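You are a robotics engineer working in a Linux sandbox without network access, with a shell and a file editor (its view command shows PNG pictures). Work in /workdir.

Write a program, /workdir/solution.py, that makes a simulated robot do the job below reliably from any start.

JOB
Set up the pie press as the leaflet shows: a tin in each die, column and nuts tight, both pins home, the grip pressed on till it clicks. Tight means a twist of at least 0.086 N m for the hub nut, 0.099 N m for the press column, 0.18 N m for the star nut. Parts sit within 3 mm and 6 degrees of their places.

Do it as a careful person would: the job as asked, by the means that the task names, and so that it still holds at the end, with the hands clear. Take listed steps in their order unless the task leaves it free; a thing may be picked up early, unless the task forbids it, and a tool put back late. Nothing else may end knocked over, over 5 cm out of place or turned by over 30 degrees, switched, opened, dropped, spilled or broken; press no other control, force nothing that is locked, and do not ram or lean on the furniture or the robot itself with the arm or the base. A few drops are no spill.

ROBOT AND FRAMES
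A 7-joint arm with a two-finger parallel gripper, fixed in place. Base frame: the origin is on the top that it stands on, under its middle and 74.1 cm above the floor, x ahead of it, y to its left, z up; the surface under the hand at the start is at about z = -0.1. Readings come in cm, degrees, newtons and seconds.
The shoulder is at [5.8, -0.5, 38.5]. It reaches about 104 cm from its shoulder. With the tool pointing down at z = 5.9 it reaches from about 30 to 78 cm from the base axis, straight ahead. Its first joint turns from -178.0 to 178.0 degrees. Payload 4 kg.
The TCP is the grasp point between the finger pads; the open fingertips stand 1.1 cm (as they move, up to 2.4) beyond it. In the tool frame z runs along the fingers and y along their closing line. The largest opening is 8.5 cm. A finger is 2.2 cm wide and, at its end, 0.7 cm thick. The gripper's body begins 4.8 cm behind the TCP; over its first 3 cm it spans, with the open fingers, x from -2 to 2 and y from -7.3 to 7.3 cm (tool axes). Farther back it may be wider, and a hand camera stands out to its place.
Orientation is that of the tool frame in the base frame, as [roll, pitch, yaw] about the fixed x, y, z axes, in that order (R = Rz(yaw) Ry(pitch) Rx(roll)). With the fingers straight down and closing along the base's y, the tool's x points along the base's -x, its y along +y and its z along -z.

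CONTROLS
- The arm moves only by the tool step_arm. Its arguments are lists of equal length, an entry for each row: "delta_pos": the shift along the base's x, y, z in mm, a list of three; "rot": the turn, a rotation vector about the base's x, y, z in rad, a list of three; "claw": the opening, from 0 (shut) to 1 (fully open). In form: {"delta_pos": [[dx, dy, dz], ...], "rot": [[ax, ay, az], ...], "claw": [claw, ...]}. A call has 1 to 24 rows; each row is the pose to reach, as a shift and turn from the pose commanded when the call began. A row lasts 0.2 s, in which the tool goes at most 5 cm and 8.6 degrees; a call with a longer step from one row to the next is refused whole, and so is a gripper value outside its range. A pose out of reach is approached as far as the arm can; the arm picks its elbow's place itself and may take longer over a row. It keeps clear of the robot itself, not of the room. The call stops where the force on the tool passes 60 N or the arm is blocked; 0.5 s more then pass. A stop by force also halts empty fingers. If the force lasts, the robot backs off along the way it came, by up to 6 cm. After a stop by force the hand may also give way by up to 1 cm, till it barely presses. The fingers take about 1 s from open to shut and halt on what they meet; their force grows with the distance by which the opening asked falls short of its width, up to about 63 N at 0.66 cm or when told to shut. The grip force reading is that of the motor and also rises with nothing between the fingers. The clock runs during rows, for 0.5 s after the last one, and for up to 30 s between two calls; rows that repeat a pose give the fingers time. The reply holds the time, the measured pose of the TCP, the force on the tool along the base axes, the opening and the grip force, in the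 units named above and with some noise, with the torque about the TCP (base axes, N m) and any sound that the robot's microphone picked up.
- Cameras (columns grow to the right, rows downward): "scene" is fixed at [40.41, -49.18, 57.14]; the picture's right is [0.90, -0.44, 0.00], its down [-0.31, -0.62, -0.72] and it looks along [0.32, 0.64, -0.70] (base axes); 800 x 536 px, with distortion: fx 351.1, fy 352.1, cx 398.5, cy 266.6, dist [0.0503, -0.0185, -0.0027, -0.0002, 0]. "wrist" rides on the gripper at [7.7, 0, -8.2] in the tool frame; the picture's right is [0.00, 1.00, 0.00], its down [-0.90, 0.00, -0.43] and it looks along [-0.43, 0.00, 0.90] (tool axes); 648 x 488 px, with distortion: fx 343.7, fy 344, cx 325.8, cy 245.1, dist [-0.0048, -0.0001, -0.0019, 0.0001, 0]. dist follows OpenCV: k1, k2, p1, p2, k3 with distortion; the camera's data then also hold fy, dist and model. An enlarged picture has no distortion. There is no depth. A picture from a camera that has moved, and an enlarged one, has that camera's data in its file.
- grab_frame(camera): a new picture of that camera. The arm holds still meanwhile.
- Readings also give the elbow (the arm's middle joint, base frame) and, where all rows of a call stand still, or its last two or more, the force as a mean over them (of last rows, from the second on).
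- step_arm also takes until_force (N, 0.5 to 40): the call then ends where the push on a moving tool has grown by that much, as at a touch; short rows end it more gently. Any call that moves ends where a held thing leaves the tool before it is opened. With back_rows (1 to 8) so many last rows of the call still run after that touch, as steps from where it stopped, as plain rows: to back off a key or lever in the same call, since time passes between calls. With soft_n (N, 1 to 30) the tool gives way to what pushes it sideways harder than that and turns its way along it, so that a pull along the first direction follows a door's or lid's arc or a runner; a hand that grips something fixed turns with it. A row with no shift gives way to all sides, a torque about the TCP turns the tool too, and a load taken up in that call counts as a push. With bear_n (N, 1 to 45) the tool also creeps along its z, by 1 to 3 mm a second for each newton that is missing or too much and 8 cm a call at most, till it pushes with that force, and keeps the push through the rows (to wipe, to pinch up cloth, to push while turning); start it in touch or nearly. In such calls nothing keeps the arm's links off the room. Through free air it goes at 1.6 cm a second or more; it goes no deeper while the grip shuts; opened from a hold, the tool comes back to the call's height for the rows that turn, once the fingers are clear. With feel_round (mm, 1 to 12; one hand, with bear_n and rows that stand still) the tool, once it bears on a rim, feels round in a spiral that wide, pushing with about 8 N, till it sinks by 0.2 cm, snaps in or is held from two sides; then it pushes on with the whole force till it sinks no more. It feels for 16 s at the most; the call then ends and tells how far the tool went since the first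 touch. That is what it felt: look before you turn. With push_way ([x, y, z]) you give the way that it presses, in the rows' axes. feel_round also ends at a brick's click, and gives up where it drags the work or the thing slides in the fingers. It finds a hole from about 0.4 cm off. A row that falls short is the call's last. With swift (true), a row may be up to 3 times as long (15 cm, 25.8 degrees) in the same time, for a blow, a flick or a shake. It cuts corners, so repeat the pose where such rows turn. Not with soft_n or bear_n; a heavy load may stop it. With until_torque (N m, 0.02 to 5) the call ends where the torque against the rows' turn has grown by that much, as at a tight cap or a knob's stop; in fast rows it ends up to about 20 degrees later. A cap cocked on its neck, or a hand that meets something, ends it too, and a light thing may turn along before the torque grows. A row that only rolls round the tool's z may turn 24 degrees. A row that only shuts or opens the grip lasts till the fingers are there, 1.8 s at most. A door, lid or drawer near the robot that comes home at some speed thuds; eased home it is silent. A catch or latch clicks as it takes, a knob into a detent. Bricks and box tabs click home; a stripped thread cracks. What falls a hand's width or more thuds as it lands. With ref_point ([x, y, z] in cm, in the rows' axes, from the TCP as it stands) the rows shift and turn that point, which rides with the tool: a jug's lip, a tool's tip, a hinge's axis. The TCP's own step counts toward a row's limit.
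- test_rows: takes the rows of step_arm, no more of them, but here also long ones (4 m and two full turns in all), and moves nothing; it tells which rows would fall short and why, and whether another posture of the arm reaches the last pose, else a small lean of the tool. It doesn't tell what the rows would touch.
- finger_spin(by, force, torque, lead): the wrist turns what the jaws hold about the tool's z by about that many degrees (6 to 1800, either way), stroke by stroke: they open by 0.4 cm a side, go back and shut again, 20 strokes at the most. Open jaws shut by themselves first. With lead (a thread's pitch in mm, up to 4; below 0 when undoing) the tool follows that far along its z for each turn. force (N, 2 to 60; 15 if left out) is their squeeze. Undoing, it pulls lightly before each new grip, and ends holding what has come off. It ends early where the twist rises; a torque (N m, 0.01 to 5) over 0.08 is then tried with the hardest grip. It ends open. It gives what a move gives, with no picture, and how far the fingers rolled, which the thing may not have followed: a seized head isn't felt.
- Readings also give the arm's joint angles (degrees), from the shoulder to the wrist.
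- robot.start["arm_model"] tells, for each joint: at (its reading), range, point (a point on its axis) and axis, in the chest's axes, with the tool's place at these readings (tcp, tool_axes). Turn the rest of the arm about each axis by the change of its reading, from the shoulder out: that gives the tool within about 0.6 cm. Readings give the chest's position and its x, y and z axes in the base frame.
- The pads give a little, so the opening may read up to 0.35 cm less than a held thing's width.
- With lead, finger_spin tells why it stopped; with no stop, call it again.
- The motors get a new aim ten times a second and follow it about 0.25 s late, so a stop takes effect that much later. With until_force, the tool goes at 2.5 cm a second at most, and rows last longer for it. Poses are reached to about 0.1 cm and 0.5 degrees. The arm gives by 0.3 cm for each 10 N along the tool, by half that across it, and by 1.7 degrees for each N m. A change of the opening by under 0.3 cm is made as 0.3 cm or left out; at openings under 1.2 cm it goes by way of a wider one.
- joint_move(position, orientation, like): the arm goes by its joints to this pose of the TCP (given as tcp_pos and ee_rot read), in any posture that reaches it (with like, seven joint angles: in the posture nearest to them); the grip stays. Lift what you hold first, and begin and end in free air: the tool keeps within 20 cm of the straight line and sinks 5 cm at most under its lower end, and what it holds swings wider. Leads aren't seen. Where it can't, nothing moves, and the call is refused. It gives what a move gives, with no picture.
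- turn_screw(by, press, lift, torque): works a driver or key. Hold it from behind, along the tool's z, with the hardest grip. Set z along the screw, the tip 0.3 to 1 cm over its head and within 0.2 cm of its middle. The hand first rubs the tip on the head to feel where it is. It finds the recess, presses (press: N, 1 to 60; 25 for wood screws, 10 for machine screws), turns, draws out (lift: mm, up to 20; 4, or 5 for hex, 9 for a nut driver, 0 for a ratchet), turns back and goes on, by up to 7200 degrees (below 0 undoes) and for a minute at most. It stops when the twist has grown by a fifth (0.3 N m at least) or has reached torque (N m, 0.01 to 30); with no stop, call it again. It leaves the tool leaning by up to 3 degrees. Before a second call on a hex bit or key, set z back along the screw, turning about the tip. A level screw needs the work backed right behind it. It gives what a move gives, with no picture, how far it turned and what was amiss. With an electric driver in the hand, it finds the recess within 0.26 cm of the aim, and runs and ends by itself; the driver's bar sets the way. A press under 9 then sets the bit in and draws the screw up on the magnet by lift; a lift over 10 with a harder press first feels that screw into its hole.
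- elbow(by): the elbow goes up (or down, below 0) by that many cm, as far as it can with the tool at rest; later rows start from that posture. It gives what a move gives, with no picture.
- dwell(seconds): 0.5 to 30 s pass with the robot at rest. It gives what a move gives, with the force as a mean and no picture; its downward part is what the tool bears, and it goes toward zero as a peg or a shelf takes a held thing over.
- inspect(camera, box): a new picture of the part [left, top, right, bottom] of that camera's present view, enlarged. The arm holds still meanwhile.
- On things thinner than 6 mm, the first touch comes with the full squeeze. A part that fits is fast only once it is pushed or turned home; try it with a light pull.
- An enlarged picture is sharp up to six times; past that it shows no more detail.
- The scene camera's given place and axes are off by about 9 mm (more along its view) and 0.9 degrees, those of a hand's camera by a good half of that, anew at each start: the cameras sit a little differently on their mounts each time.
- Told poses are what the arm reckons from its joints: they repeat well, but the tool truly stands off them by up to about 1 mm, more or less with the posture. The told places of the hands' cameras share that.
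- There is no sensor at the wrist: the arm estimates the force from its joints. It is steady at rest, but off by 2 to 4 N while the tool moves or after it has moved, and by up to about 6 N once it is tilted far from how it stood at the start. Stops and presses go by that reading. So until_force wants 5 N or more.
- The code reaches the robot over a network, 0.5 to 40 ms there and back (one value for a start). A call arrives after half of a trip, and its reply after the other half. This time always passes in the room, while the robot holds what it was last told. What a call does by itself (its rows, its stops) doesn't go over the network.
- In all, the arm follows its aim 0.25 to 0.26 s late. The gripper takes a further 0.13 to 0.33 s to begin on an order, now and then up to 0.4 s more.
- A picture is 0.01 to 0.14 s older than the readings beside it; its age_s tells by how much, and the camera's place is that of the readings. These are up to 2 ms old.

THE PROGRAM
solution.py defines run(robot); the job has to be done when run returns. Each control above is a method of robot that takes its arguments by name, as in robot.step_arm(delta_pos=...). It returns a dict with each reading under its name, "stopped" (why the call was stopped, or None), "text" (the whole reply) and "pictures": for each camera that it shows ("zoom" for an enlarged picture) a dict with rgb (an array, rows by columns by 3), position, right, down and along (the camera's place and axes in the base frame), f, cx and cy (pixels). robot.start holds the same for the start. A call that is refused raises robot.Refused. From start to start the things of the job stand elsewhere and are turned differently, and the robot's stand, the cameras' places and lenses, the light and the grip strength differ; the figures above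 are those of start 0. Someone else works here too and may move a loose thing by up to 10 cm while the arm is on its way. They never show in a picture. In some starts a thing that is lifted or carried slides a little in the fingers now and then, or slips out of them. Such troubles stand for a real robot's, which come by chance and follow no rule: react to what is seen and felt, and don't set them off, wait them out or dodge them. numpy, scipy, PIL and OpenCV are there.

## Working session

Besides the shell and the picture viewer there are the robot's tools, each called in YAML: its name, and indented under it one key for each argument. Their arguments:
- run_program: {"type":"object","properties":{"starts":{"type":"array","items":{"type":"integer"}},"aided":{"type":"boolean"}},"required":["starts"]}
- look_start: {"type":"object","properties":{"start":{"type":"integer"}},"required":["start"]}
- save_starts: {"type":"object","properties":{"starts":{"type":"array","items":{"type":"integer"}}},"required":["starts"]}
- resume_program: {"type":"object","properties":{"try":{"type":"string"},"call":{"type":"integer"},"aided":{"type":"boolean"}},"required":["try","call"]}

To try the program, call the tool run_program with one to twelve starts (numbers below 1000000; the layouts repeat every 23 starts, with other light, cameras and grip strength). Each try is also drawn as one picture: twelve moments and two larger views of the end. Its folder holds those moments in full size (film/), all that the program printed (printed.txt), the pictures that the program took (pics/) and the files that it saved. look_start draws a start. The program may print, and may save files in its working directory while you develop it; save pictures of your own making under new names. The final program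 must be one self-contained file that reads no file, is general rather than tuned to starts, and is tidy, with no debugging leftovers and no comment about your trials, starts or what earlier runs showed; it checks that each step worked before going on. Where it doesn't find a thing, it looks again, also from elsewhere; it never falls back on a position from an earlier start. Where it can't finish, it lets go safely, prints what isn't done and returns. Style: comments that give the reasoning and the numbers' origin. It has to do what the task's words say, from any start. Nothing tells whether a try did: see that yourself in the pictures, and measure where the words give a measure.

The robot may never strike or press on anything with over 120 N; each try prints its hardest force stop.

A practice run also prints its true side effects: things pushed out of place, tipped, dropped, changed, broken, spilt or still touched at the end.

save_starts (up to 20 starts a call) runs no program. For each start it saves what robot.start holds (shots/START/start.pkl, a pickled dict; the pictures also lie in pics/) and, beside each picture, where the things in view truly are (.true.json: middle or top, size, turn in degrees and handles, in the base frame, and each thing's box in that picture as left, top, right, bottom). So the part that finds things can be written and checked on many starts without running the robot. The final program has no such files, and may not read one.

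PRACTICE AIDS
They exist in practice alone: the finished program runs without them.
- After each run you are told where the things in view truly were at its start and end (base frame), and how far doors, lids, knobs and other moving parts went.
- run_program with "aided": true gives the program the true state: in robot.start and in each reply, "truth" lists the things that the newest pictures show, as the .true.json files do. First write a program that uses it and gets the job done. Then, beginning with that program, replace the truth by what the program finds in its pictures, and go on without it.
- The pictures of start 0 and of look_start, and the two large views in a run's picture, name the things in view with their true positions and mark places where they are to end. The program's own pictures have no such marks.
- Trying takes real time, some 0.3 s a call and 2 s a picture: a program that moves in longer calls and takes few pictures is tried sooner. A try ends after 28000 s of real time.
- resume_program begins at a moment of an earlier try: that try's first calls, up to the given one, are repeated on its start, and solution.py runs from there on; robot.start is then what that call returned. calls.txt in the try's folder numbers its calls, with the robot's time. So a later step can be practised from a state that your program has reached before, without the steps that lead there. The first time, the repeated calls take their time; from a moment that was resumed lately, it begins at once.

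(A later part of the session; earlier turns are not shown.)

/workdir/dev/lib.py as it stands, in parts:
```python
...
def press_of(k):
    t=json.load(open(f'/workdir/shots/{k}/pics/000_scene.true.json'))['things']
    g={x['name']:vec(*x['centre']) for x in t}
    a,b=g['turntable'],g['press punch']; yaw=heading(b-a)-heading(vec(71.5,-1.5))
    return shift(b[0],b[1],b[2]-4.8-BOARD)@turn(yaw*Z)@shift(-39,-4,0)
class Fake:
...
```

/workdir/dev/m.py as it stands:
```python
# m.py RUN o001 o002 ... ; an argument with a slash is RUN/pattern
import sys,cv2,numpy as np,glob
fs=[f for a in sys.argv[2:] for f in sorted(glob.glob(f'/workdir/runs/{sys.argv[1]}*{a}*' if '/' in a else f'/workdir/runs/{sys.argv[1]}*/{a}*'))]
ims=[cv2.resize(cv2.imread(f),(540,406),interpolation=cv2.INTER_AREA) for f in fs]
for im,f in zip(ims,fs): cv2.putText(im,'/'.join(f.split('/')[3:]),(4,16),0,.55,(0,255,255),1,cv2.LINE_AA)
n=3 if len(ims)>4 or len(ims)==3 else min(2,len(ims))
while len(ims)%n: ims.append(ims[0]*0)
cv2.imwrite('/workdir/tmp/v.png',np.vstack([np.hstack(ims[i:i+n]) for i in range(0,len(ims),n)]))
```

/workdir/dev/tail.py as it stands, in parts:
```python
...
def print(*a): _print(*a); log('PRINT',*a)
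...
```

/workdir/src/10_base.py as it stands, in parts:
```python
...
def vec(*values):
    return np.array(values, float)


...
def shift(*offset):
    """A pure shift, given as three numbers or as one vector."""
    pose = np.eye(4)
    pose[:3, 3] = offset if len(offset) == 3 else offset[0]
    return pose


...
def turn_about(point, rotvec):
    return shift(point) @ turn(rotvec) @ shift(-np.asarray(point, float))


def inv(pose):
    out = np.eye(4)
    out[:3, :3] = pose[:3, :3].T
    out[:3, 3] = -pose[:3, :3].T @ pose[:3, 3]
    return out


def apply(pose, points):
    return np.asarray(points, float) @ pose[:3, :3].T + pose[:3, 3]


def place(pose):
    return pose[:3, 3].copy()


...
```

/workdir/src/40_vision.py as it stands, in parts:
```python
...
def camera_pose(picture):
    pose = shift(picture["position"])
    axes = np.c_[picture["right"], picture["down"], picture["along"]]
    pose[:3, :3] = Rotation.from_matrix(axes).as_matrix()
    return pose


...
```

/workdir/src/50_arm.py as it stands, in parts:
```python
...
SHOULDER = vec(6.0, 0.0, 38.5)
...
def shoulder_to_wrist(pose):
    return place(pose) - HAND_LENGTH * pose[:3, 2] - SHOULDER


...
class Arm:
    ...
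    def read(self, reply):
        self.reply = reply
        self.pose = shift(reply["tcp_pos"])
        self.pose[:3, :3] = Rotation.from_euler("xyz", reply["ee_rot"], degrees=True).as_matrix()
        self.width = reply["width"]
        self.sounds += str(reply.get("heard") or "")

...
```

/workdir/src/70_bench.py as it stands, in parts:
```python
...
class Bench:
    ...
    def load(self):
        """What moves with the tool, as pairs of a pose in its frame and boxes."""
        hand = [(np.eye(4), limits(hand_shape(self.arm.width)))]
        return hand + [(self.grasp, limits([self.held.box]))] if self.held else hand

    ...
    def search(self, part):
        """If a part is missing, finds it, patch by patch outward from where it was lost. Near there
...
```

```bash
cd /workdir && sed -n '24,72p' runs/027_start126/log.txt | grep -v '!call\|!moved' | sed -E 's/ +/ /g' | cut -c1-170; echo ....; sed -n '272,305p' runs/027_start126/log.txt | grep -v '!call' | sed -E 's/ +/ /g' | cut -c1-190
```

```text
PRINT Setback at the sleeve: the sleeve is not in the fingers.
LET GO call 60
 plate 0.95 [-0.03 -0. 0.04] 
=== state c68 call 68 t 223.4 real 268
SEARCH sleeve call 68 lost [14.96 11.67 4.59] ax[-0.01 0. 1. ]
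 g9 [14.96 11.67 0. ] [0.82 0.79 0.68 0.67] [ 0.19 11.47 4.08] ax[ 0. -0.09 1. ] T[17.94 -0.07 -2.76] tilt 0 yaw 137.0 cpu 4
 x10 0.08 T[18.65 0.02 -1.53] tilt 0 yaw 137.0 
 g11 [ 5.59 19.16 0. ] [0.62 0.59 0.55 0.49] [ 5.09 26.51 -1.21] ax[-0.98 0.07 -0.19] T[ 13.04 -15.1 2.53] tilt 0 yaw 137.0 cpu 4
 x12 0.35 T[ 13.2 -14.37 1.31] tilt 0 yaw 137.0 
 g13 [22.45 21.04 0. ] [0.56 0.53 0.51 0.49] [19.78 28.4 -1.54] ax[-0.01 0.96 0.28] T[ -1.65 -16.99 2.86] tilt 0 yaw 137.0 cpu 4
 g14 [24.33 4.17 0. ] [0.55 0.4 0.4 0.4 ] [23.16 -1.6 1.34] ax[0.05 1. 0.04] T[-5.03 13.01 -0.02] tilt 0 yaw 137.0 cpu 4
 x15 0.51 T[-4.94 12.96 1.24] tilt 0 yaw 137.0 
 g16 [7.47 2.29 0. ] [0.72 0.56 0.54 0.52] [14.94 11.66 4.62] ax[-0.08 0.01 1. ] T[ 3.19 -0.26 -3.3 ] tilt 0 yaw 137.0 cpu 4
 x17 0.1 T[ 3.22 -0.21 -3.59] tilt 0 yaw 137.0 
 g18 [ 0. 11.8 3.9] [0.76 0.76 0.74 0.72] [ 1.85 15.73 1.8 ] ax[-0.13 -0.39 0.91] T[16.28 -4.32 -0.48] tilt 0 yaw 137.0 cpu 4
 x19 0.41 T[16.69 -3.49 -2.58] tilt 0 yaw 137.0 
 g20 [13.08 28.53 0. ] [0.73 0.7 0.66 0.62] [10.03 28.57 0.93] ax[0.16 0.82 0.54] T[ 8.1 -17.16 0.39] tilt 0 yaw 137.0 cpu 4
 x21 0.46 T[ 7.98 -17.37 0.64] tilt 0 yaw 137.0 
 g22 [31.83 13.55 0. ] [0.48 0.43 0.43 0.42] [33.53 10.54 6.44] ax[-0.34 0.11 0.94] T[-15.4 0.86 -5.12] tilt 0 yaw 137.0 cpu 4
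 x23 0.23 T[-15.82 0.77 -6.88] tilt 0 yaw 137.0 
 g24 [-1.91 9.79 0. ] [0.62 0.5 0.48 0.47] [ 3.85 14.96 2.12] ax[ 0.84 0.3 -0.44] T[14.28 -3.56 -0.8 ] tilt 0 yaw 137.0 cpu 4
 x25 0.31 T[14.95 -2.68 -2.05] tilt 0 yaw 137.0 
 g26 [16.84 -5.2 0. ] [0.64 0.62 0.61 0.61] [19.2 0.05 3.81] ax[ 1. 0. -0.04] T[-1.07 11.35 -2.49] tilt 0 yaw 137.0 cpu 4
 x27 0.33 T[-1.36 10.78 -1.04] tilt 0 yaw 137.0 
 g28 [14.96 11.67 0. ] [0.88 0.84 0.66 0.66] [18.15 11.44 1.34] ax[-0. 0.01 1. ] T[-0.02 -0.04 -0.02] tilt 0 yaw 137.0 cpu 4
 x29 0.73 T[-0.06 -0.1 0.04] tilt 0 yaw 137.0 snapped
 FOUND sleeve [18.19 11.5 1.28] ax[ 0. -0. 1.] T[-0.06 -0.1 0.04] tilt 0 yaw 137.0
take sleeve hold 0 lean 0 twist 34 cost 3.4 load 0.6 call 121
 s30 sleeve [0.83] [ 0.02 -0.02 -0. 0. 0. -2.9 ] T[-0.04 -0.1 0.04] tilt 0 yaw 137.0
 gripped 3.12 29.2 [0.2, -1.0, 0.3] [ 13 44 27 122 -49 25 78]
 h31 sleeve [0.74, 0.74, 0.59] [ 0.01 0.02 0.01 0.02 -0.23 0. ] T[-0.04 -0.08 0.06] tilt 0 yaw 137.0
 h32 sleeve [0.73, 0.73, 0.58] [-0.02 -0.02 -0. 0.04 -0.1 0. ] T[-0. -0.04 0.12] tilt 0 yaw 131.0
 offer33 [-0.03 -0.02 0.02] [ 4 39 45 84 -29 68 63]
 push [ 0.05 -0.03 -0. ] dF [ 0.01 -1.03 0.1 ] 3.08 29.2 call 134
 h34 sleeve [0.75, 0.75, 0.44] [ 0.01 -0.01 0.02 0.09 -0.46 0. ] T[-0. -0.03 0.11] tilt 0 yaw 131.0
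 s35 sleeve [0.88] [ 0.03 0.01 -0.02 -0.15 0.02 -0.01] T[-0.07 -0.06 0.02] tilt 0 yaw 128.0
 plate 0.96 [-0.02 -0.02 0.03] 
=== state sleeve call 144 t 439.0 real 545
take washer hold 0 lean 0 twist 31 cost 1.6 load 0.91 call 144
 s36 washer [0.92] [0.02 0.02 0. 0. 0. 1.08] T[ 0.01 0.03 -0. ] tilt 0 yaw 129.0
 gripped 3.79 17.7 [0.1, 0.0, 1.3] [-12 80 41 35 -43 72 46]
 h37 washer [0.85] [-0.02 -0.02 0.03 -0.01 0.26 0. ] T[-0.01 0.07 0.04] tilt 0 yaw 128.0
 h38 washer [0.84] [-0.03 0.01 -0.01 -0. -0.11 -0. ] T[-0.03 -0.06 -0.03] tilt 0 yaw 137.0
....
PRINT Setback at the pivot pin: the lever is out of its place.
LET GO call 561
 plate 0.93 [-0. -0.02 0.06] 
=== state c568 call 568 t 1550.1 real 2292
 s139 head [0.6] [ 0.04 0.04 -0.07 0. -0. -1.59] T[-0.03 -0.12 0.11] tilt 1 yaw 127.0
 head at [ 0.04 11.79 6.93 -0. 0.01 -1.44] board yaw 128.6
NOTE drag lever [-2.79 13.57 1.04] ax[0.27 0.37 0.89] call 571
SEARCH lever call 576 lost [-3.51 20.03 1.04] ax[0.27 0.37 0.89]
 g140 [-3.51 20.03 0. ] [0.7 0.66 0.65 0.65] [ 0.25 26.23 1.01] ax[-0.87 0.4 -0.29] T[ -0.48 -21.14 11.11] tilt 90 yaw 126.0 cpu 31
 x141 0.46 T[ -1.05 -21.9 12.94] tilt 90 yaw 126.0 
 g142 [ 3.98 29.4 0. ] [0.71 0.67 0.62 0.61] [ 5.3 30.87 -0.15] ax[0.08 0.65 0.76] T[ -5.54 -25.78 12.27] tilt 90 yaw 126.0 cpu 31
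 g143 [ 5.86 12.54 0. ] [0.89 0.77 0.68 0.67] [ 2.96 13.5 5.18] ax[-0.1 -0.33 0.94] T[-3.2 -8.41 6.94] tilt 90 yaw 126.0 cpu 29
 x144 0.4 T[-2.98 -8.27 5.67] tilt 90 yaw 126.0 
 g145 [-11.01 10.66 0. ] [0.83 0.59 0.55 0.54] [-0.14 5.11 12.07] ax[ 0.11 -0.01 0.99] T[-0.1 -0.02 0.05] tilt 90 yaw 126.0 cpu 30
 x146 0.42 T[ 0.02 -0.05 0.04] tilt 90 yaw 126.0 
 g147 [-12.89 27.52 0. ] [0.68 0.68 0.68 0.67] [-16.34 34.05 2.3 ] ax[-0.95 0.22 -0.23] T[ 16.11 -28.96 9.82] tilt 90 yaw 126.0 cpu 29
 g148 [-0.13 5.13 12.07] [0.79 0.78 0.76 0.76] [-0.31 4.99 14.08] ax[-0.07 -0.17 0.98] T[ 0.07 0.1 -1.96] tilt 90 yaw 126.0 cpu 29
 x149 0.72 T[-0.04 -0.13 -0.03] tilt 90 yaw 126.0 
 FOUND lever [-0.19 5.22 12.15] ax[-0.01 -0.03 1. ] T[-0.04 -0.13 -0.03] tilt 90 yaw 126.0
take lever hold 0 lean 2 twist 52 cost 3.5 load 0.77 call 600
 s150 lever [0.68, 0.83] [-0.01 -0.02 0. 0. 0. 0.6 ] WIDE [ 0.13 0.08 0.07 1.16 -2.47 0.7 ] T[-0.02 0.02 -0.1 ] tilt 90 yaw 126.0
 gripped 1.0 33.2 [0.0, -1.7, 0.9] [ 0 48 31 83 -28 55 74]
 h151 lever [0.78] [-0.01 0. 0.01 -0.02 -0.69 -0.24] T[-0.03 0.06 -0.04] tilt 90 yaw 126.0
 h152 lever [0.75] [-0.06 0.02 0.01 -0.04 0.21 -0.15] T[ 0. -0.06 -0.05] tilt 91 yaw 127.0
 offer [0. 0. 0.] [ 1 45 31 81 -26 60 72]
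 push [-0. -0.02 0.04] dF [-0.74 0.18 -1.1 ] 1.0 32.6 call 612
 h153 lever [0.79] [ 0.03 -0.01 0.02 -0.06 -0.19 -0.04] T[ 0.01 -0.02 -0.05] tilt 91 yaw 127.0
 push [-0.04 -0.05 0.04] dF [1.51 1.49 3. ] 1.0 32.6 call 614
 s154 lever [0.76] [ 0.03 0.02 -0.02 0. -0.05 -0.01] T[-0.02 -0.07 0.07] tilt 90 yaw 127.0
 plate 0.97 [-0.01 -0. 0.06] 
=== state c623 call 623 t 1856.3 real 2710
```

View /workdir/runs/027_start128/film.png

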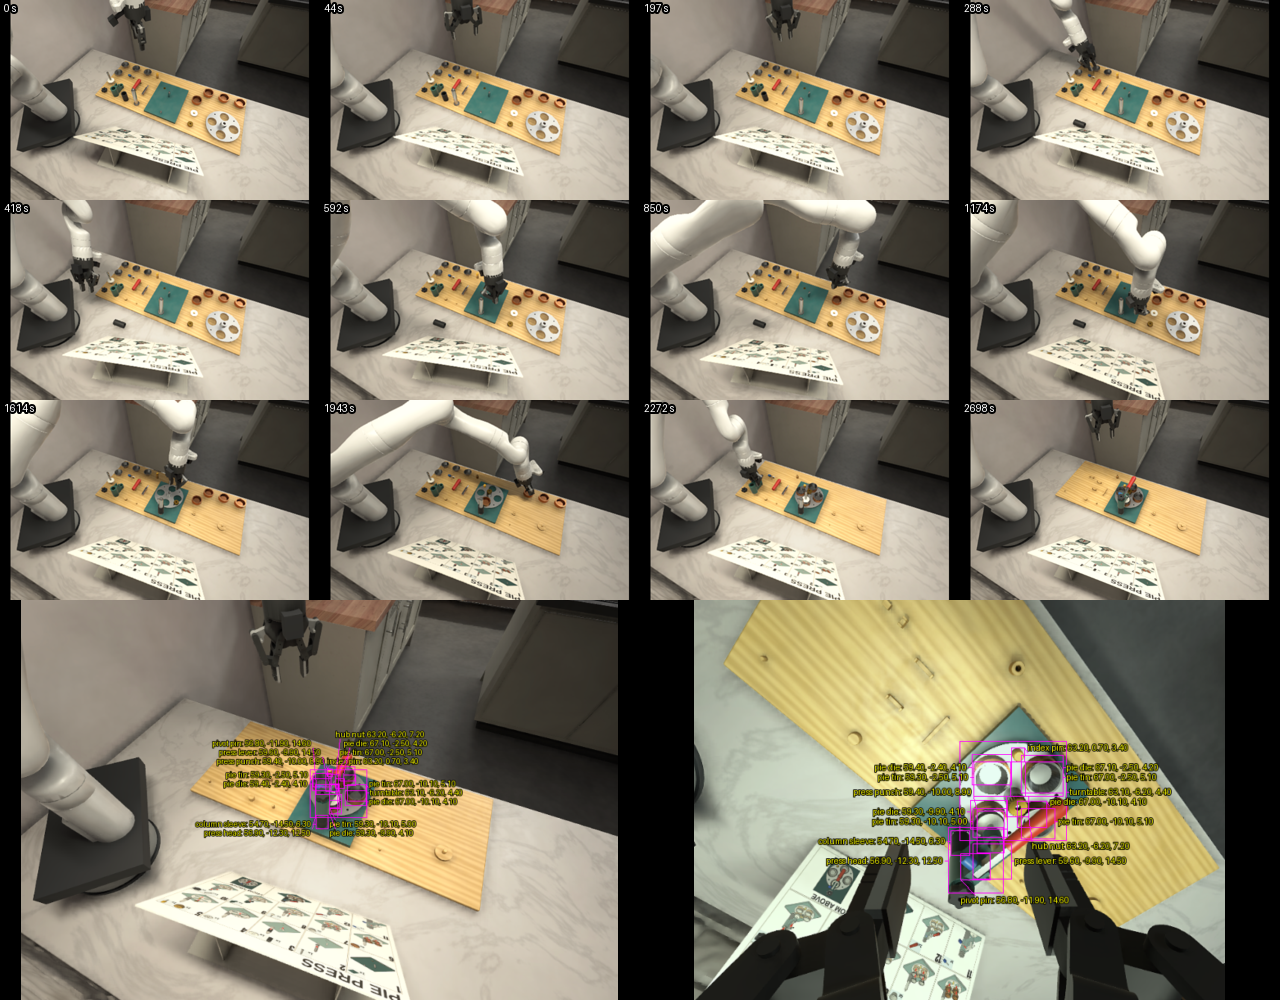

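```bash
cd /workdir && sed -n '258,271p' runs/027_start126/log.txt | grep -v '!call' | sed -E 's/ +/ /g' | cut -c1-170; echo; grep -h '^  x[0-9]' runs/02[567]*/log.txt | python3 -c "
import sys,re
T=[];F=[];U=[]
for l in sys.stdin:
    q=float(l.split()[1]); m=re.search(r'T\[(.*?)\]',l)
    (U if not m else T if max(abs(float(x)) for x in m[1].split())<.5 else F).append(q)
print('true',sorted(T));print('false',sorted(F)[-25:],len(F));print('unk',sorted(U)[-25:])"; grep -n 'SEARCH\|FOUND\|PRINT\|NOTE\|take sleeve\|take hub' runs/027_start128/log.txt | sed -E 's/ +/ /g' | cut -c1-170; awk '/## 027_start130/,/## 027_start133/' tmp/ev27.txt
```

```text
 h132 star nut [0.76, 0.77] [-0.01 0.01 -0.02 0.01 -0. -0.03] 
 s133 star nut [0.79, 0.8] [-0.02 0.02 0.01 0.01 0. -2.59] 
 plate 0.96 [ 0. -0.03 0.05] 
=== state starnut call 548 t 1475.7 real 2218
 s134 lever [0.59, 0.78] [ 0.12 -0.14 -0. 0. 0. -1.35] WIDE [ 0.14 -0.18 0.16 -1.53 5.54 -2.48] T[-0.03 -0.03 -0.2 ] tilt 90 yaw 126.0
 s135 lever [0.59, 0.85] [ 0.22 -0.18 -0. 0. 0. -1.97] WIDE [ 0.19 -0.14 -0.26 3.33 2.36 -2.36] T[-0.03 0.04 0.22] tilt 90 yaw 126.0
 s136 lever [0.82] [ 0.07 -0.26 -0. 0. 0. -2.12] T[-0.01 -0.13 -0.04] tilt 90 yaw 126.0
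SEARCH lever call 556 lost [ 0.02 5.12 12.16] ax[0. 0. 1.]
 g137 [0.02 5.12 0. ] [0.85 0.83 0.83 0.76] [-2.73 13.25 1.38] ax[0.25 0.39 0.89] T[ 2.49 -8.16 10.74] tilt 90 yaw 126.0 cpu 30
 x138 0.55 T[ 2.56 -8.48 11.08] tilt 90 yaw 126.0 
 FOUND lever [-2.79 13.57 1.04] ax[0.27 0.37 0.89] T[ 2.56 -8.48 11.08] tilt 90 yaw 126.0

true [0.42, 0.64, 0.67, 0.71, 0.72, 0.73, 0.76, 0.78, 0.78, 0.79, 0.79, 0.79, 0.81, 0.82, 0.83, 0.83, 0.83, 0.83, 0.84, 0.84, 0.85, 0.85, 0.87, 0.88, 0.88, 0.93]
false [0.4, 0.4, 0.4, 0.41, 0.41, 0.41, 0.42, 0.44, 0.45, 0.45, 0.45, 0.46, 0.46, 0.46, 0.47, 0.47, 0.47, 0.48, 0.49, 0.49, 0.51, 0.51, 0.55, 0.55, 0.61] 67
unk [0.63, 0.65, 0.66, 0.69, 0.69]
20:take sleeve hold 0 lean 0 twist 30 cost 3.0 load 0.56 call 50
25:PRINT Setback at the sleeve: the sleeve is not in the fingers.
31:SEARCH sleeve call 68 lost [17.41 11.5 4.5 ] ax[-0.01 -0. 1. ]
69: FOUND sleeve [-6.15 12.94 -0.82] ax[-0.99 -0. -0.16] T[24.32 13.6 -0.95] tilt 90 yaw 47.0
70:NOTE drag sleeve [-6.15 12.94 -0.82] ax[-0.99 -0. -0.16] call 153
71:SEARCH sleeve call 158 lost [-4.4 6.68 -0.82] ax[-0.99 -0. -0.16]
100: FOUND sleeve [-6.22 13.07 -0.81] ax[-1. -0.01 0.04] T[24.39 13.47 -0.96] tilt 90 yaw 47.0
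101:NOTE drag sleeve [-6.22 13.07 -0.81] ax[-1. -0.01 0.04] call 221
102:SEARCH sleeve call 226 lost [-4.47 6.81 -0.81] ax[-1. -0.01 0.04]
174: FOUND sleeve [18.21 26.52 -1.65] ax[1. 0.06 0. ] T[-0.04 0.02 -0.12] tilt 90 yaw 47.0
175:take sleeve hold 4 lean 18 twist 164 cost 19.3 load 0.5 call 406
234:PRINT Setback at the sleeve: the sleeve does not go in.
238:take sleeve hold 4 lean 18 twist 164 cost 19.7 load 0.5 call 501
274:take hub nut hold 0 lean 0 twist 28 cost 0.7 load 0.87 call 578
279:PRINT Setback at the hub nut: the hub nut is not in the fingers.
283:SEARCH hub nut call 596 lost [-2.87 1.95 8.19] ax[-0. 0. 1.]
286: FOUND hub nut [-5.84 3.65 2.2 ] ax[ 0. -0. 1.] 
287:take hub nut hold 0 lean 0 twist -13 cost 1.0 load 0.81 call 600
496:PRINT The pie press is set up.
## 027_start130 END real 2378
 !call 57 step_arm {row 7: the held thing left the tool'} [28.1, 37.7, 27.1, 129.8, -46.0, 22.5, 74.3] [29.22, 11.71, 71.6]
PRINT Setback at the sleeve: the sleeve is not in the fingers.
SEARCH sleeve call 66 lost [23.52 11.49 4.28] ax[-0. -0. 1.]
 FOUND sleeve [23.53 11.47 1.29] ax[-0.01 -0.01 1. ] T[0.01 0.07 0.07] tilt 0 yaw 139.0
 !call 153 step_arm {row 7: the held thing left the tool'} [6.4, 64.7, 40.6, 70.7, -42.9, 59.5, 55.8] [44.1, 3.48, 56.11]
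PRINT Setback at the hub nut: the hub nut is not in the fingers.
SEARCH hub nut call 162 lost [-8.24 5.69 4.24] ax[0. 0. 1.]
 FOUND hub nut [-12.6 8.23 -0.64] ax[-0.63 0.15 0.76]
 pushes 3 indexpin call 233 t 680.6 real 1039
 s74 tin 1 [0.19, 0.24] [0.02 -0. 0. 0. 0. 0. ] NONE [0.5 0.48 0.77 -6.9 -7.69 0.62] T[-5.27 4.11 0.03] tilt 0 yaw 136.0
SEARCH tin 1 call 339 lost [21.01 -13. -0.67] ax[0. 0. 1.]
 FOUND tin 1 [15.75 -8.91 -0.67] ax[0. -0. 1.] T[-0.01 0.02 0.03] tilt 0 yaw 136.0
 !call 503 step_arm {row 5: the held thing left the tool'} [26.5, 51.9, 28.8, 106.5, -43.9, 33.3, 77.7] [36.09, 14.3, 64.2]
PRINT Setback at the lever: the lever is not in the fingers.
SEARCH lever call 512 lost [15.46 0.99 2.02] ax[0. -0. 1.]
 FOUND lever [15.62 1.04 -0.27] ax[-0. -0. 1.] T[-0.05 0.04 0.03] tilt 90 yaw 138.0
 !call 551 step_arm {row 10: the held thing left the tool'} [15.1, 43.3, 8.0, 131.5, -47.0, 7.9, 91.3] [34.1, 7.0, 69.09]
PRINT Setback at the star nut: the star nut is not in the fingers.
SEARCH star nut call 560 lost [24.55 11.54 2.39] ax[-0. -0. 1.]
 FOUND star nut [30.61 11.97 -0.86] ax[-0. 0. 1.]
PRINT The pie press is set up.
## 027_start131 END real 2220
 !call 183 step_arm {row 5: the held thing left the tool'} [3.5, 67.8, 33.8, 56.0, -25.1, 63.4, 93.6] [45.1, 1.69, 54.0]
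PRINT Setback at the die 1: the die 1 is not in the fingers.
SEARCH die 1 call 192 lost [-10.32 -1.07 4.89] ax[-0.01 0.02 1. ]
 FOUND die 1 [-13.63 -3.58 -0.4 ] ax[0. 0. 1.] T[-0.08 0.03 0.01] tilt 0 yaw 114.0
PRINT The pie press is set up.
## 027_start132 END real 2134
 h58 die 4 [0.38, 0.82] [0.23 -0.03 0.05 0.01 0.52 0.02] WIDE [0.17 -0.02 0.23 0.41 -0.64 0.71] T[-0.1 -0.01 -0.03] tilt 1 yaw 135.0
PRINT The pie press is set up.
## 027_start133 END real 2180
```

```bash
cd /workdir && sed -n '175,192p;232,256p' runs/027_start128/log.txt | grep -v '!call' | sed -E 's/ +/ /g' | cut -c1-160; python3 dev/m.py 027 126/o009 126/o137 126/o138 128/o009 
```

```text
take sleeve hold 4 lean 18 twist 164 cost 19.3 load 0.5 call 406
 s129 sleeve [0.54, 0.83] [ 0. 0.09 0. -0. -0. -0.06] WIDE [ 0.03 -0.03 -0.23 0.37 0.43 -0.35] T[0.01 0.02 0.11] tilt 90 yaw 47.0
 gripped 3.12 59.1 [-0.7, -1.0, 1.7] [-21 59 -16 141 129 39 17]
 h130 sleeve [0.8, 0.8] [-0.01 0.01 -0.04 -0.01 -0.22 -0.04] T[0.03 0.07 0.13] tilt 90 yaw 47.0
 h131 sleeve [0.85] [-0.04 0.04 -0.03 -0.01 -0.05 -0.05] T[0.03 0.03 0.02] tilt 180 yaw -74.0
 offer132 [0.04 0.05 0.05] [ -11 71 -36 134 126 115 -174]
 push [-0.15 -0.08 10.15] STOP dF [ 2.49 1.69 -1.2 ] 3.12 58.7 call 420
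 h133 sleeve [0.86] [ 0.02 -0.02 0. -0.01 -0.05 -0.03] T[0.07 0.04 0.01] tilt 179 yaw -74.0
 push [-0.15 -0.12 10.19] dF [0.7 0.13 2.9 ] 3.12 58.2 call 424
 h134 sleeve [0.84] [ 0.01 -0.01 -0.01 0. -0.02 0.01] T[0.07 0.07 0.08] tilt 179 yaw -74.0
 push [-0.11 -0.13 10.63] dF [-0.1 -1.03 -0.5 ] 3.12 58.4 call 428
 h135 sleeve [0.84] [-0.01 0. -0. -0. 0.01 -0.01] T[0.07 0.07 0.06] tilt 179 yaw -74.0
 push [-0.17 -0.15 10.68] dF [0.7 2.43 0.3 ] 3.12 58.3 call 432
 h136 sleeve [0.85] [ 0.01 0.02 -0.02 0. 0.01 0.01] T[ 0.08 0.04 -0.01] tilt 179 yaw -74.0
 push [-0.27 -0.1 10.37] dF [1. 2.35 2.4 ] 3.12 71.5 call 488
 h150 sleeve [0.84] [-0. -0.01 -0.02 0. -0.07 0.01] T[ 0.06 -0.01 0.01] tilt 179 yaw -74.0
PRINT Setback at the sleeve: the sleeve does not go in.
LET GO call 490
 plate 0.95 [ 0.01 -0.02 0.02] 
=== state c501 call 501 t 1448.6 real 1774
take sleeve hold 4 lean 18 twist 164 cost 19.7 load 0.5 call 501
 s151 sleeve [0.73, 0.86] [-0.07 0.08 0. 0. 0. -0.24] WIDE [-0.05 0.05 -0.08 0.97 -0.52 -0.29] T[0.02 0.07 0.1 ] tilt 90 yaw 47.0
 gripped 3.12 59.3 [1.0, 1.3, 0.6] [ 6 58 20 142 3 -25 138]
 h152 sleeve [0.81, 0.83] [-0. 0.01 -0.05 -0.08 -0.18 -0.28] T[0.08 0.02 0.07] tilt 90 yaw 47.0
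 h153 sleeve [0.86] [-0. 0.04 -0.03 -0.04 -0.04 -0.15] T[0.04 0.04 0.05] tilt 179 yaw -73.0
 offer154 [0.03 0.04 0.04] [ 2 63 -18 134 -58 -97 -5]
 push [-0.05 -0. 0.01] dF [-1.12 1.01 1. ] 3.12 60.0 call 515
 h155 sleeve [0.82, 0.82] [-0.04 -0.03 -0. -0.02 -0.07 -0.07] T[0.02 0.06 0.01] tilt 180 yaw -73.0
 s156 sleeve [0.77, 0.79] [-0. -0. -0.05 -0.08 0.05 0.05] T[-0.03 0.02 0.04] tilt 180 yaw -73.0
 plate 0.96 [-0.02 -0.02 0.03] 
=== state sleeve call 529 t 1506.7 real 1826
take washer hold 0 lean 0 twist 32 cost 1.6 load 0.9 call 529
 s157 washer [0.89] [-0.03 -0.02 0. 0. 0. -4.39] T[ 0.04 0.07 -0.09] tilt 0 yaw 134.0
 gripped 3.92 21.1 [0.2, 0.0, 0.6] [ -7 80 40 38 -42 70 42]
 h158 washer [0.86] [-0. 0.01 0.02 0.02 0.17 0. ] T[ 0.01 0.05 -0.05] tilt 0 yaw 134.0
 h159 washer [0.82, 0.82] [-0.05 -0. -0.01 0.02 -0.18 0. ] T[0.02 0.02 0.02] tilt 0 yaw 148.0
 offer160 [ 0.03 -0. 0.01] [ 14 59 40 78 -40 57 58]
```

View /workdir/tmp/v.png

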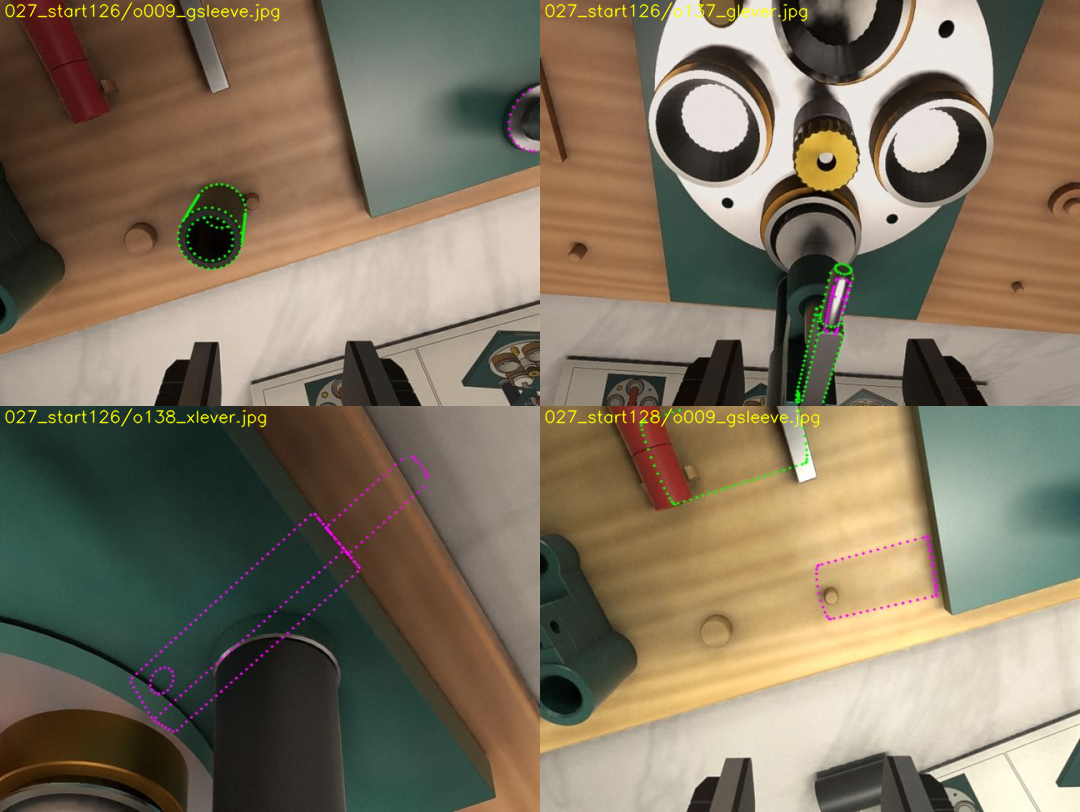

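```bash
cd /workdir && tail -22 runs/027_start134/log.txt | sed -E 's/ +/ /g' | cut -c1-200; tail -22 runs/027_start134/calls.txt | cut -c1-110; python3 - <<'E'
exec(open('/workdir/dev/lib.py').read())
for k in sorted(int(x) for x in os.listdir('/workdir/shots') if x.isdigit())[:14]:
    try: s=Fake(k).start; B=press_of(k)
    except Exception as e: continue
    p=s['pictures']['scene']; C=camera_pose(p); q=apply(inv(C)@B,[(x,y,-2) for x in(-50,50) for y in(-20,30)]); print(k,apply(inv(B),place(C)),round(p['f']),np.int32(q[:,:2]/q[:,2:]*p['f']+[p['cx'],p['cy']]).ravel(),apply(inv(B),SHOULDER))
print([ (j['range']) for j in s['arm_model']['joints']] if 'joints' in s['arm_model'] else s['arm_model'])
E
grep -h -A3 '^take die 4' runs/027_start12[4579]/log.txt | sed -E 's/ +/ /g' | cut -c1-120
```

```text
=== state die2 call 221 t 669.7 real 1038
take die 3 hold 0 lean 35 twist 5 cost 12.1 load 0.98 call 221
 !call 225 joint_move {} [10.1, 68.7, 59.6, 43.5, 108.7, -55.6, -147.6] [44.9, 6.02, 53.29]
 !call 227 elbow {} [13.2, 88.5, 74.4, 46.7, 79.0, -51.7, -137.9] [47.19, 8.59, 39.0]
 !moved 229 pie die [-25.4 -14.99 -0.37] 0 140.0
 s51 die 3 [0.13, 0.13] [-0.3 -0.14 0. 0. 0. -0. ] NONE [-0.49 0.32 -0.28 5.11 11.49 -0.86] T[ 4.6 -2.49 0.04] tilt 0 yaw 140.0
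SEARCH die 3 call 229 lost [-30. -12.5 -0.41] ax[0. 0. 1.]
 g52 [-30. -12.5 0. ] [0.92 0.9 0.87 0.62] [-25.45 -15.01 -0.39] ax[0.01 0. 1. ] T[0.05 0.03 0.02] tilt 0 yaw 140.0 cpu 6
 x53 0.78 T[ 0.03 -0.01 0.02] tilt 0 yaw 140.0 snapped
 FOUND die 3 [-25.43 -14.98 -0.4 ] ax[0. 0. 1.] T[ 0.03 -0.01 0.04] tilt 0 yaw 140.0
take die 3 hold 0 lean 35 twist 5 cost 10.1 load 0.96 call 234
 s54 die 3 [0.87] [ 0.06 -0.01 -0. 0. 0. -0.63] T[0.08 0.02 0.04] tilt 0 yaw 140.0
 gripped 5.8 48.4 [-1.0, -1.8, 0.3] [ 15 91 73 44 78 -48 -139]
 h55 die 3 [0.81, 0.8] [ 0. -0.04 0.02 0.01 -0.02 0. ] T[0.03 0.1 0.04] tilt 0 yaw 140.0
 !call 244 step_arm {'out of reach, approached as far as the arm can': 'row 9 (row 9: joint 7 at its end (1 is at the shoulder); short by 1.6 cm and 5.0 degrees)'} [35.2, 88.9, 82.5, 65.9, 91.4, -55.1
 !call 245 step_arm {'out of reach, approached as far as the arm can': 'row 3 (row 3: joint 7 at its end (1 is at the shoulder); short by 3.7 cm and 0.0 degrees)'} [35.7, 85.4, 90.7, 66.3, 91.3, -63.9
PRINT Setback at the die 3: joint_move was refused (it found no way there; nothing moved).
LET GO call 245
PRINT Stopped: joint_move was refused (it found no way there; nothing moved). Not fitted: die 3, die 4, tin 1, tin 2, tin 3, tin 4, punch, head, lever, star nut, pivot pin, grip.
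LET GO call 251
 !call 253 joint_move {} [26.6, 28.7, 34.4, 79.3, -16.4, 76.8, 98.0] [24.7, 8.59, 75.21]
END real 1138
232 711.7 s step_arm
233 712.8 s step_arm
234 712.9 s inspect
235 716.9 s step_arm
236 722.2 s step_arm
237 723.4 s step_arm
238 723.4 s inspect
239 725.0 s step_arm
240 727.0 s step_arm
241 728.4 s step_arm
242 730.3 s step_arm
243 730.3 s inspect
244 733.3 s step_arm
245 734.4 s step_arm
246 737.4 s step_arm
247 741.1 s step_arm
248 742.2 s step_arm
249 744.1 s step_arm
250 749.3 s step_arm
251 750.0 s step_arm
252 750.8 s step_arm
253 763.2 s joint_move
0 [-14.99  42.17  53.99] 351 [685 318 750 668 275 203 106 343] [44.79 36.78 35.35]
1 [ 55.87 -36.3   69.76] 334 [475 121 623 130 487 446 764 477] [43.23 35.9  36.05]
2 [ 58.64 -34.11  53.98] 387 [403 126 563 117 503 514 866 464] [44.19 37.53 35.75]
4 [ 62.88 -30.49  54.06] 323 [104 264 255 202 369 509 501 310] [43.81 39.36 35.35]
5 [ 56.83 -31.51  54.02] 336 [249 200 382 164 441 515 641 348] [42.05 39.65 35.95]
6 [ 58.6  -34.53  53.96] 386 [  9 214 191 120 396 451 515 234] [44.3  36.58 36.15]
7 [ 57.67 -22.61  54.  ] 305 [133 225 278 165 370 502 522 300] [43.29 35.3  35.45]
8 [-16.55  48.36  69.88] 317 [524 260 569 442 209 242 102 401] [42.51 36.53 35.35]
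9 [-16.41  49.68  69.93] 356 [494 245 562 427 131 267  15 478] [42.39 36.11 35.35]
10 [ 58.55 -20.08  69.87] 349 [ 45 259 200 159 356 497 475 289] [43.67 37.77 35.45]
11 [-15.2   41.99  53.86] 282 [793 421 695 754 419 177 287 238] [44.44 37.91 35.25]
12 [ 57.59 -20.4   54.09] 357 [344 185 490 174 391 584 754 503] [44.66 38.29 35.55]
13 [-15.38  46.17  70.03] 337 [499 293 579 490 145 313   1 542] [44.25 36.68 36.15]
14 [ 54.73 -22.61  69.88] 383 [382 161 536 154 413 546 728 518] [42.2  36.3  35.55]
{'at': [19.53, 31.04, 48.29, 82.97, -23.2, 76.32, -149.85], 'range': [[-175.0, 175.0], [-126.0, 126.0], [-175.0, 175.0], [2.0, 145.0], [-175.0, 175.0], [-117.0, 117.0], [-175.0, 175.0]], 'point': [[6.0, 0.0, -12.83], [6.18, -0.51, 0.0], [16.62, 2.52, 18.03], [27.08, 6.68, 35.81], [44.84, -2.95, 30.65], [53.76, -8.1, 28.16], [53.76, -8.13, 11.41]], 'axis': [[0.0, 0.0, 1.0], [-0.3344, 0.9424, 0.0], [-0.486, -0.1724, -0.8568], [0.3802, 0.841, -0.3849], [-0.8405, 0.4879, 0.2356], [0.5015, 0.8651, -0.0022], [0.0003, 0.0024, 1.0]], 'slides': [False, False, False, False, False, False, False], 'tcp': [53.76, -8.16, -2.79], 'tool_axes': [[-1.0, -0.0009, 0.0003], [-0.0009, 1.0, -0.0024], [-0.0003, -0.0024, -1.0]]}
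take die 4 hold 0 lean 55 twist -1 cost 16.1 load 0.99 call 246
 s57 die 4 [0.77, 0.84] [-0.08 -0.14 0. 0. 0. -1.3 ] WIDE [-0.11 -0.13 0.06 0.15 0.45 -1.44] T[ 0.02 0.01 -0.08] tilt 0 
 gripped 5.81 80.4 [0.5, 2.2, -1.1] [ -3 89 26 34 -80 8 53]
 h58 die 4 [0.83] [ 0. -0.01 0.02 -0.01 0.12 -0.01] T[ 0. -0.01 -0.03] tilt 0 yaw 138.0
--
take die 4 hold 0 lean 60 twist -1 cost 18.4 load 1.0 call 251
 s57 die 4 [0.76, 0.8] [-0.02 0.06 0. 0. 0. -0.06] T[-0.06 -0. -0.08] tilt 0 yaw 131.0
 gripped 5.76 34.0 [-0.2, 0.9, -1.3] [-20 93 -13 28 -59 -6 71]
 h58 die 4 [0.8, 0.82] [ 0.02 0.02 0.02 -0.02 -0.42 -0.03] T[-0.06 -0.03 -0.1 ] tilt 0 yaw 131.0
--
take die 4 hold 0 lean 60 twist -1 cost 20.4 load 1.01 call 256
 s57 die 4 [0.77, 0.81] [-0.01 -0.03 0. 0. 0. -0.02] T[-0. -0.02 -0.01] tilt 0 yaw 133.0
 gripped 5.71 62.4 [3.1, 2.1, 1.3] [-10 96 30 22 -82 6 51]
 h58 die 4 [0.81, 0.82] [ 0.06 0.03 0.07 -0. -0.39 -0. ] T[-0.07 0.01 -0.04] tilt 0 yaw 131.0
--
take die 4 hold 0 lean 55 twist -1 cost 15.9 load 0.99 call 246
 s57 die 4 [0.8, 0.85] [-0.02 -0.06 0. 0. 0. -0.33] T[-0.03 -0.07 -0.04] tilt 0 yaw 133.0
 gripped 5.76 71.3 [-1.2, -1.2, 0.1] [-18 89 -11 34 -93 -5 104]
 h58 die 4 [0.83] [ 0. -0.02 -0.05 0. 0.19 0. ] T[-0.05 -0.07 -0.06] tilt 0 yaw 133.0
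```

```bash
cd /workdir && grep -c '^ok' tmp/p3_1.txt; grep -v '^ok' tmp/p3_1.txt | sed -E 's/ +/ /g' | cut -c1-190; cat > tmp/fk.py <<'E'
exec(open('/workdir/dev/lib.py').read())
M=Fake(1).start['arm_model']
def fk(q):
    T=np.eye(4)
    for a,b,p,ax in zip(q,M['at'],M['point'],M['axis']): T=T@turn_about(p,(a-b)*vec(*ax))
    P=shift(M['tcp']); P[:3,:3]=np.array(M['tool_axes']).T
    return shift(0,0,38.5)@T@P
if __name__=='__main__':
  for s,q in ((126,[-60.5, 33.3, 46.7, 119.6, -58.8, 85.4, 161.1]),(126,[-46.9, 60.5, 52.0, 57.3, -67.8, 98.1, -47.2]),(128,[-56.2, 33.1, 14.1, 113.2, -58.3, 43.3, -46.8]),(128,[-28.6, 54.9, 57.4, 97.9, -78.1, 72.9, -46.4]),(126,[23.1, -31.0, 99.2, 132.4, -9.2, 53.5, 112.3])):
    B=pickle.load(open(f'/workdir/runs/027_start{s}/state_survey.pkl','rb'))[0]['board']; P=fk(q); print(apply(inv(B)@P,[(0,0,0),(0,0,-31),(8,0,-8)]).ravel(),shoulder_to_wrist(P))
E
python3 tmp/fk.py; cat dev/ed.py
```

```text
152
FAIL there is no clear way for the hand head up [-1. 0.06 0. ] [28.74 6.96 -0.14] ax [ 0.59 0.81 -0. ] 35 s h4 l7>7 t85 c9 | h2 l15>75 t135 c13
FAIL there is no clear way for the hand head up [-1. 0.06 0. ] [31.09 7.48 -0.14] ax [ 0.84 0.54 -0. ] 1 s h2 l60>30 t-32 c17
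FAIL there is no clear way for the hand head up [ 0. 0.73 -0.68] [30.89 10.37 1.17] ax [ 0.28 0.68 -0.68] 13 s h4 l56>47 t76 c16
FAIL there is no clear way for the hand head up [ 0. 0.73 -0.68] [ 9.23 21.75 -0.33] ax [ 0.33 -0.65 -0.68] 11 s h4 l62>37 t-158 c20
[ 9.1  41.41 25.71 17.06 62.72 46.76  9.45 41.75 37.01] [ -2.31 -36.98  11.44]
[-16.97  38.84  22.57 -16.91  54.34  49.41 -17.56  49.75  25.5 ] [ 25.45 -58.28  14.09]
[-2.46 38.59 18.49  6.43 50.73 45.59  2.74 48.12 21.66] [ 16.43 -37.11   9.46]
[-10.35  38.6   15.5   -2.75  50.04  43.3   -5.27  48.03  19.16] [ 23.35 -43.19   7.17]
[21.51 37.29 28.06 24.53 56.73 52.02 21.58 36.17 39.32] [ -2.3  -27.41  16.7 ]
def sub(path,*pairs):
    path='/workdir/'+path; s=open(path).read()
    for old,new in zip(pairs[::2],pairs[1::2]):
        assert s.count(old)==1,(s.count(old),old); s=s.replace(old,new)
    open(path,'w').write(s)
def cut(path,a,b,new):
    path='/workdir/'+path; s=open(path).read(); i=s.index(a); k=s.index(b,i) if b else len(s); open(path,'w').write(s[:i]+new+s[k:])
```

```bash
cd /workdir && python3 - <<'E'
exec(open('/workdir/dev/lib.py').read())
ims=[]
for k in (0,8,11,13):
    s=Fake(k).start; B=press_of(k); p=s['pictures']['scene']; C=camera_pose(p); im=np.ascontiguousarray(p['rgb'][...,::-1])
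    for x in range(-60,91,10):
        for y in range(-20,61,10):
            q=apply(inv(C)@B,(x,y,-3.25))
            if q[2]>10:
                u=np.int32(q[:2]/q[2]*p['f']+[p['cx'],p['cy']]); cv2.circle(im,tuple(map(int,u)),2,(0,0,255),-1)
                if y==0: cv2.putText(im,str(x),tuple(map(int,u)),0,.4,(255,0,0))
    ims.append(cv2.resize(im,(700,469)))
cv2.imwrite('/workdir/tmp/v.png',np.vstack([np.hstack(ims[:2]),np.hstack(ims[2:])]))
E
```

```text
(no output)
```

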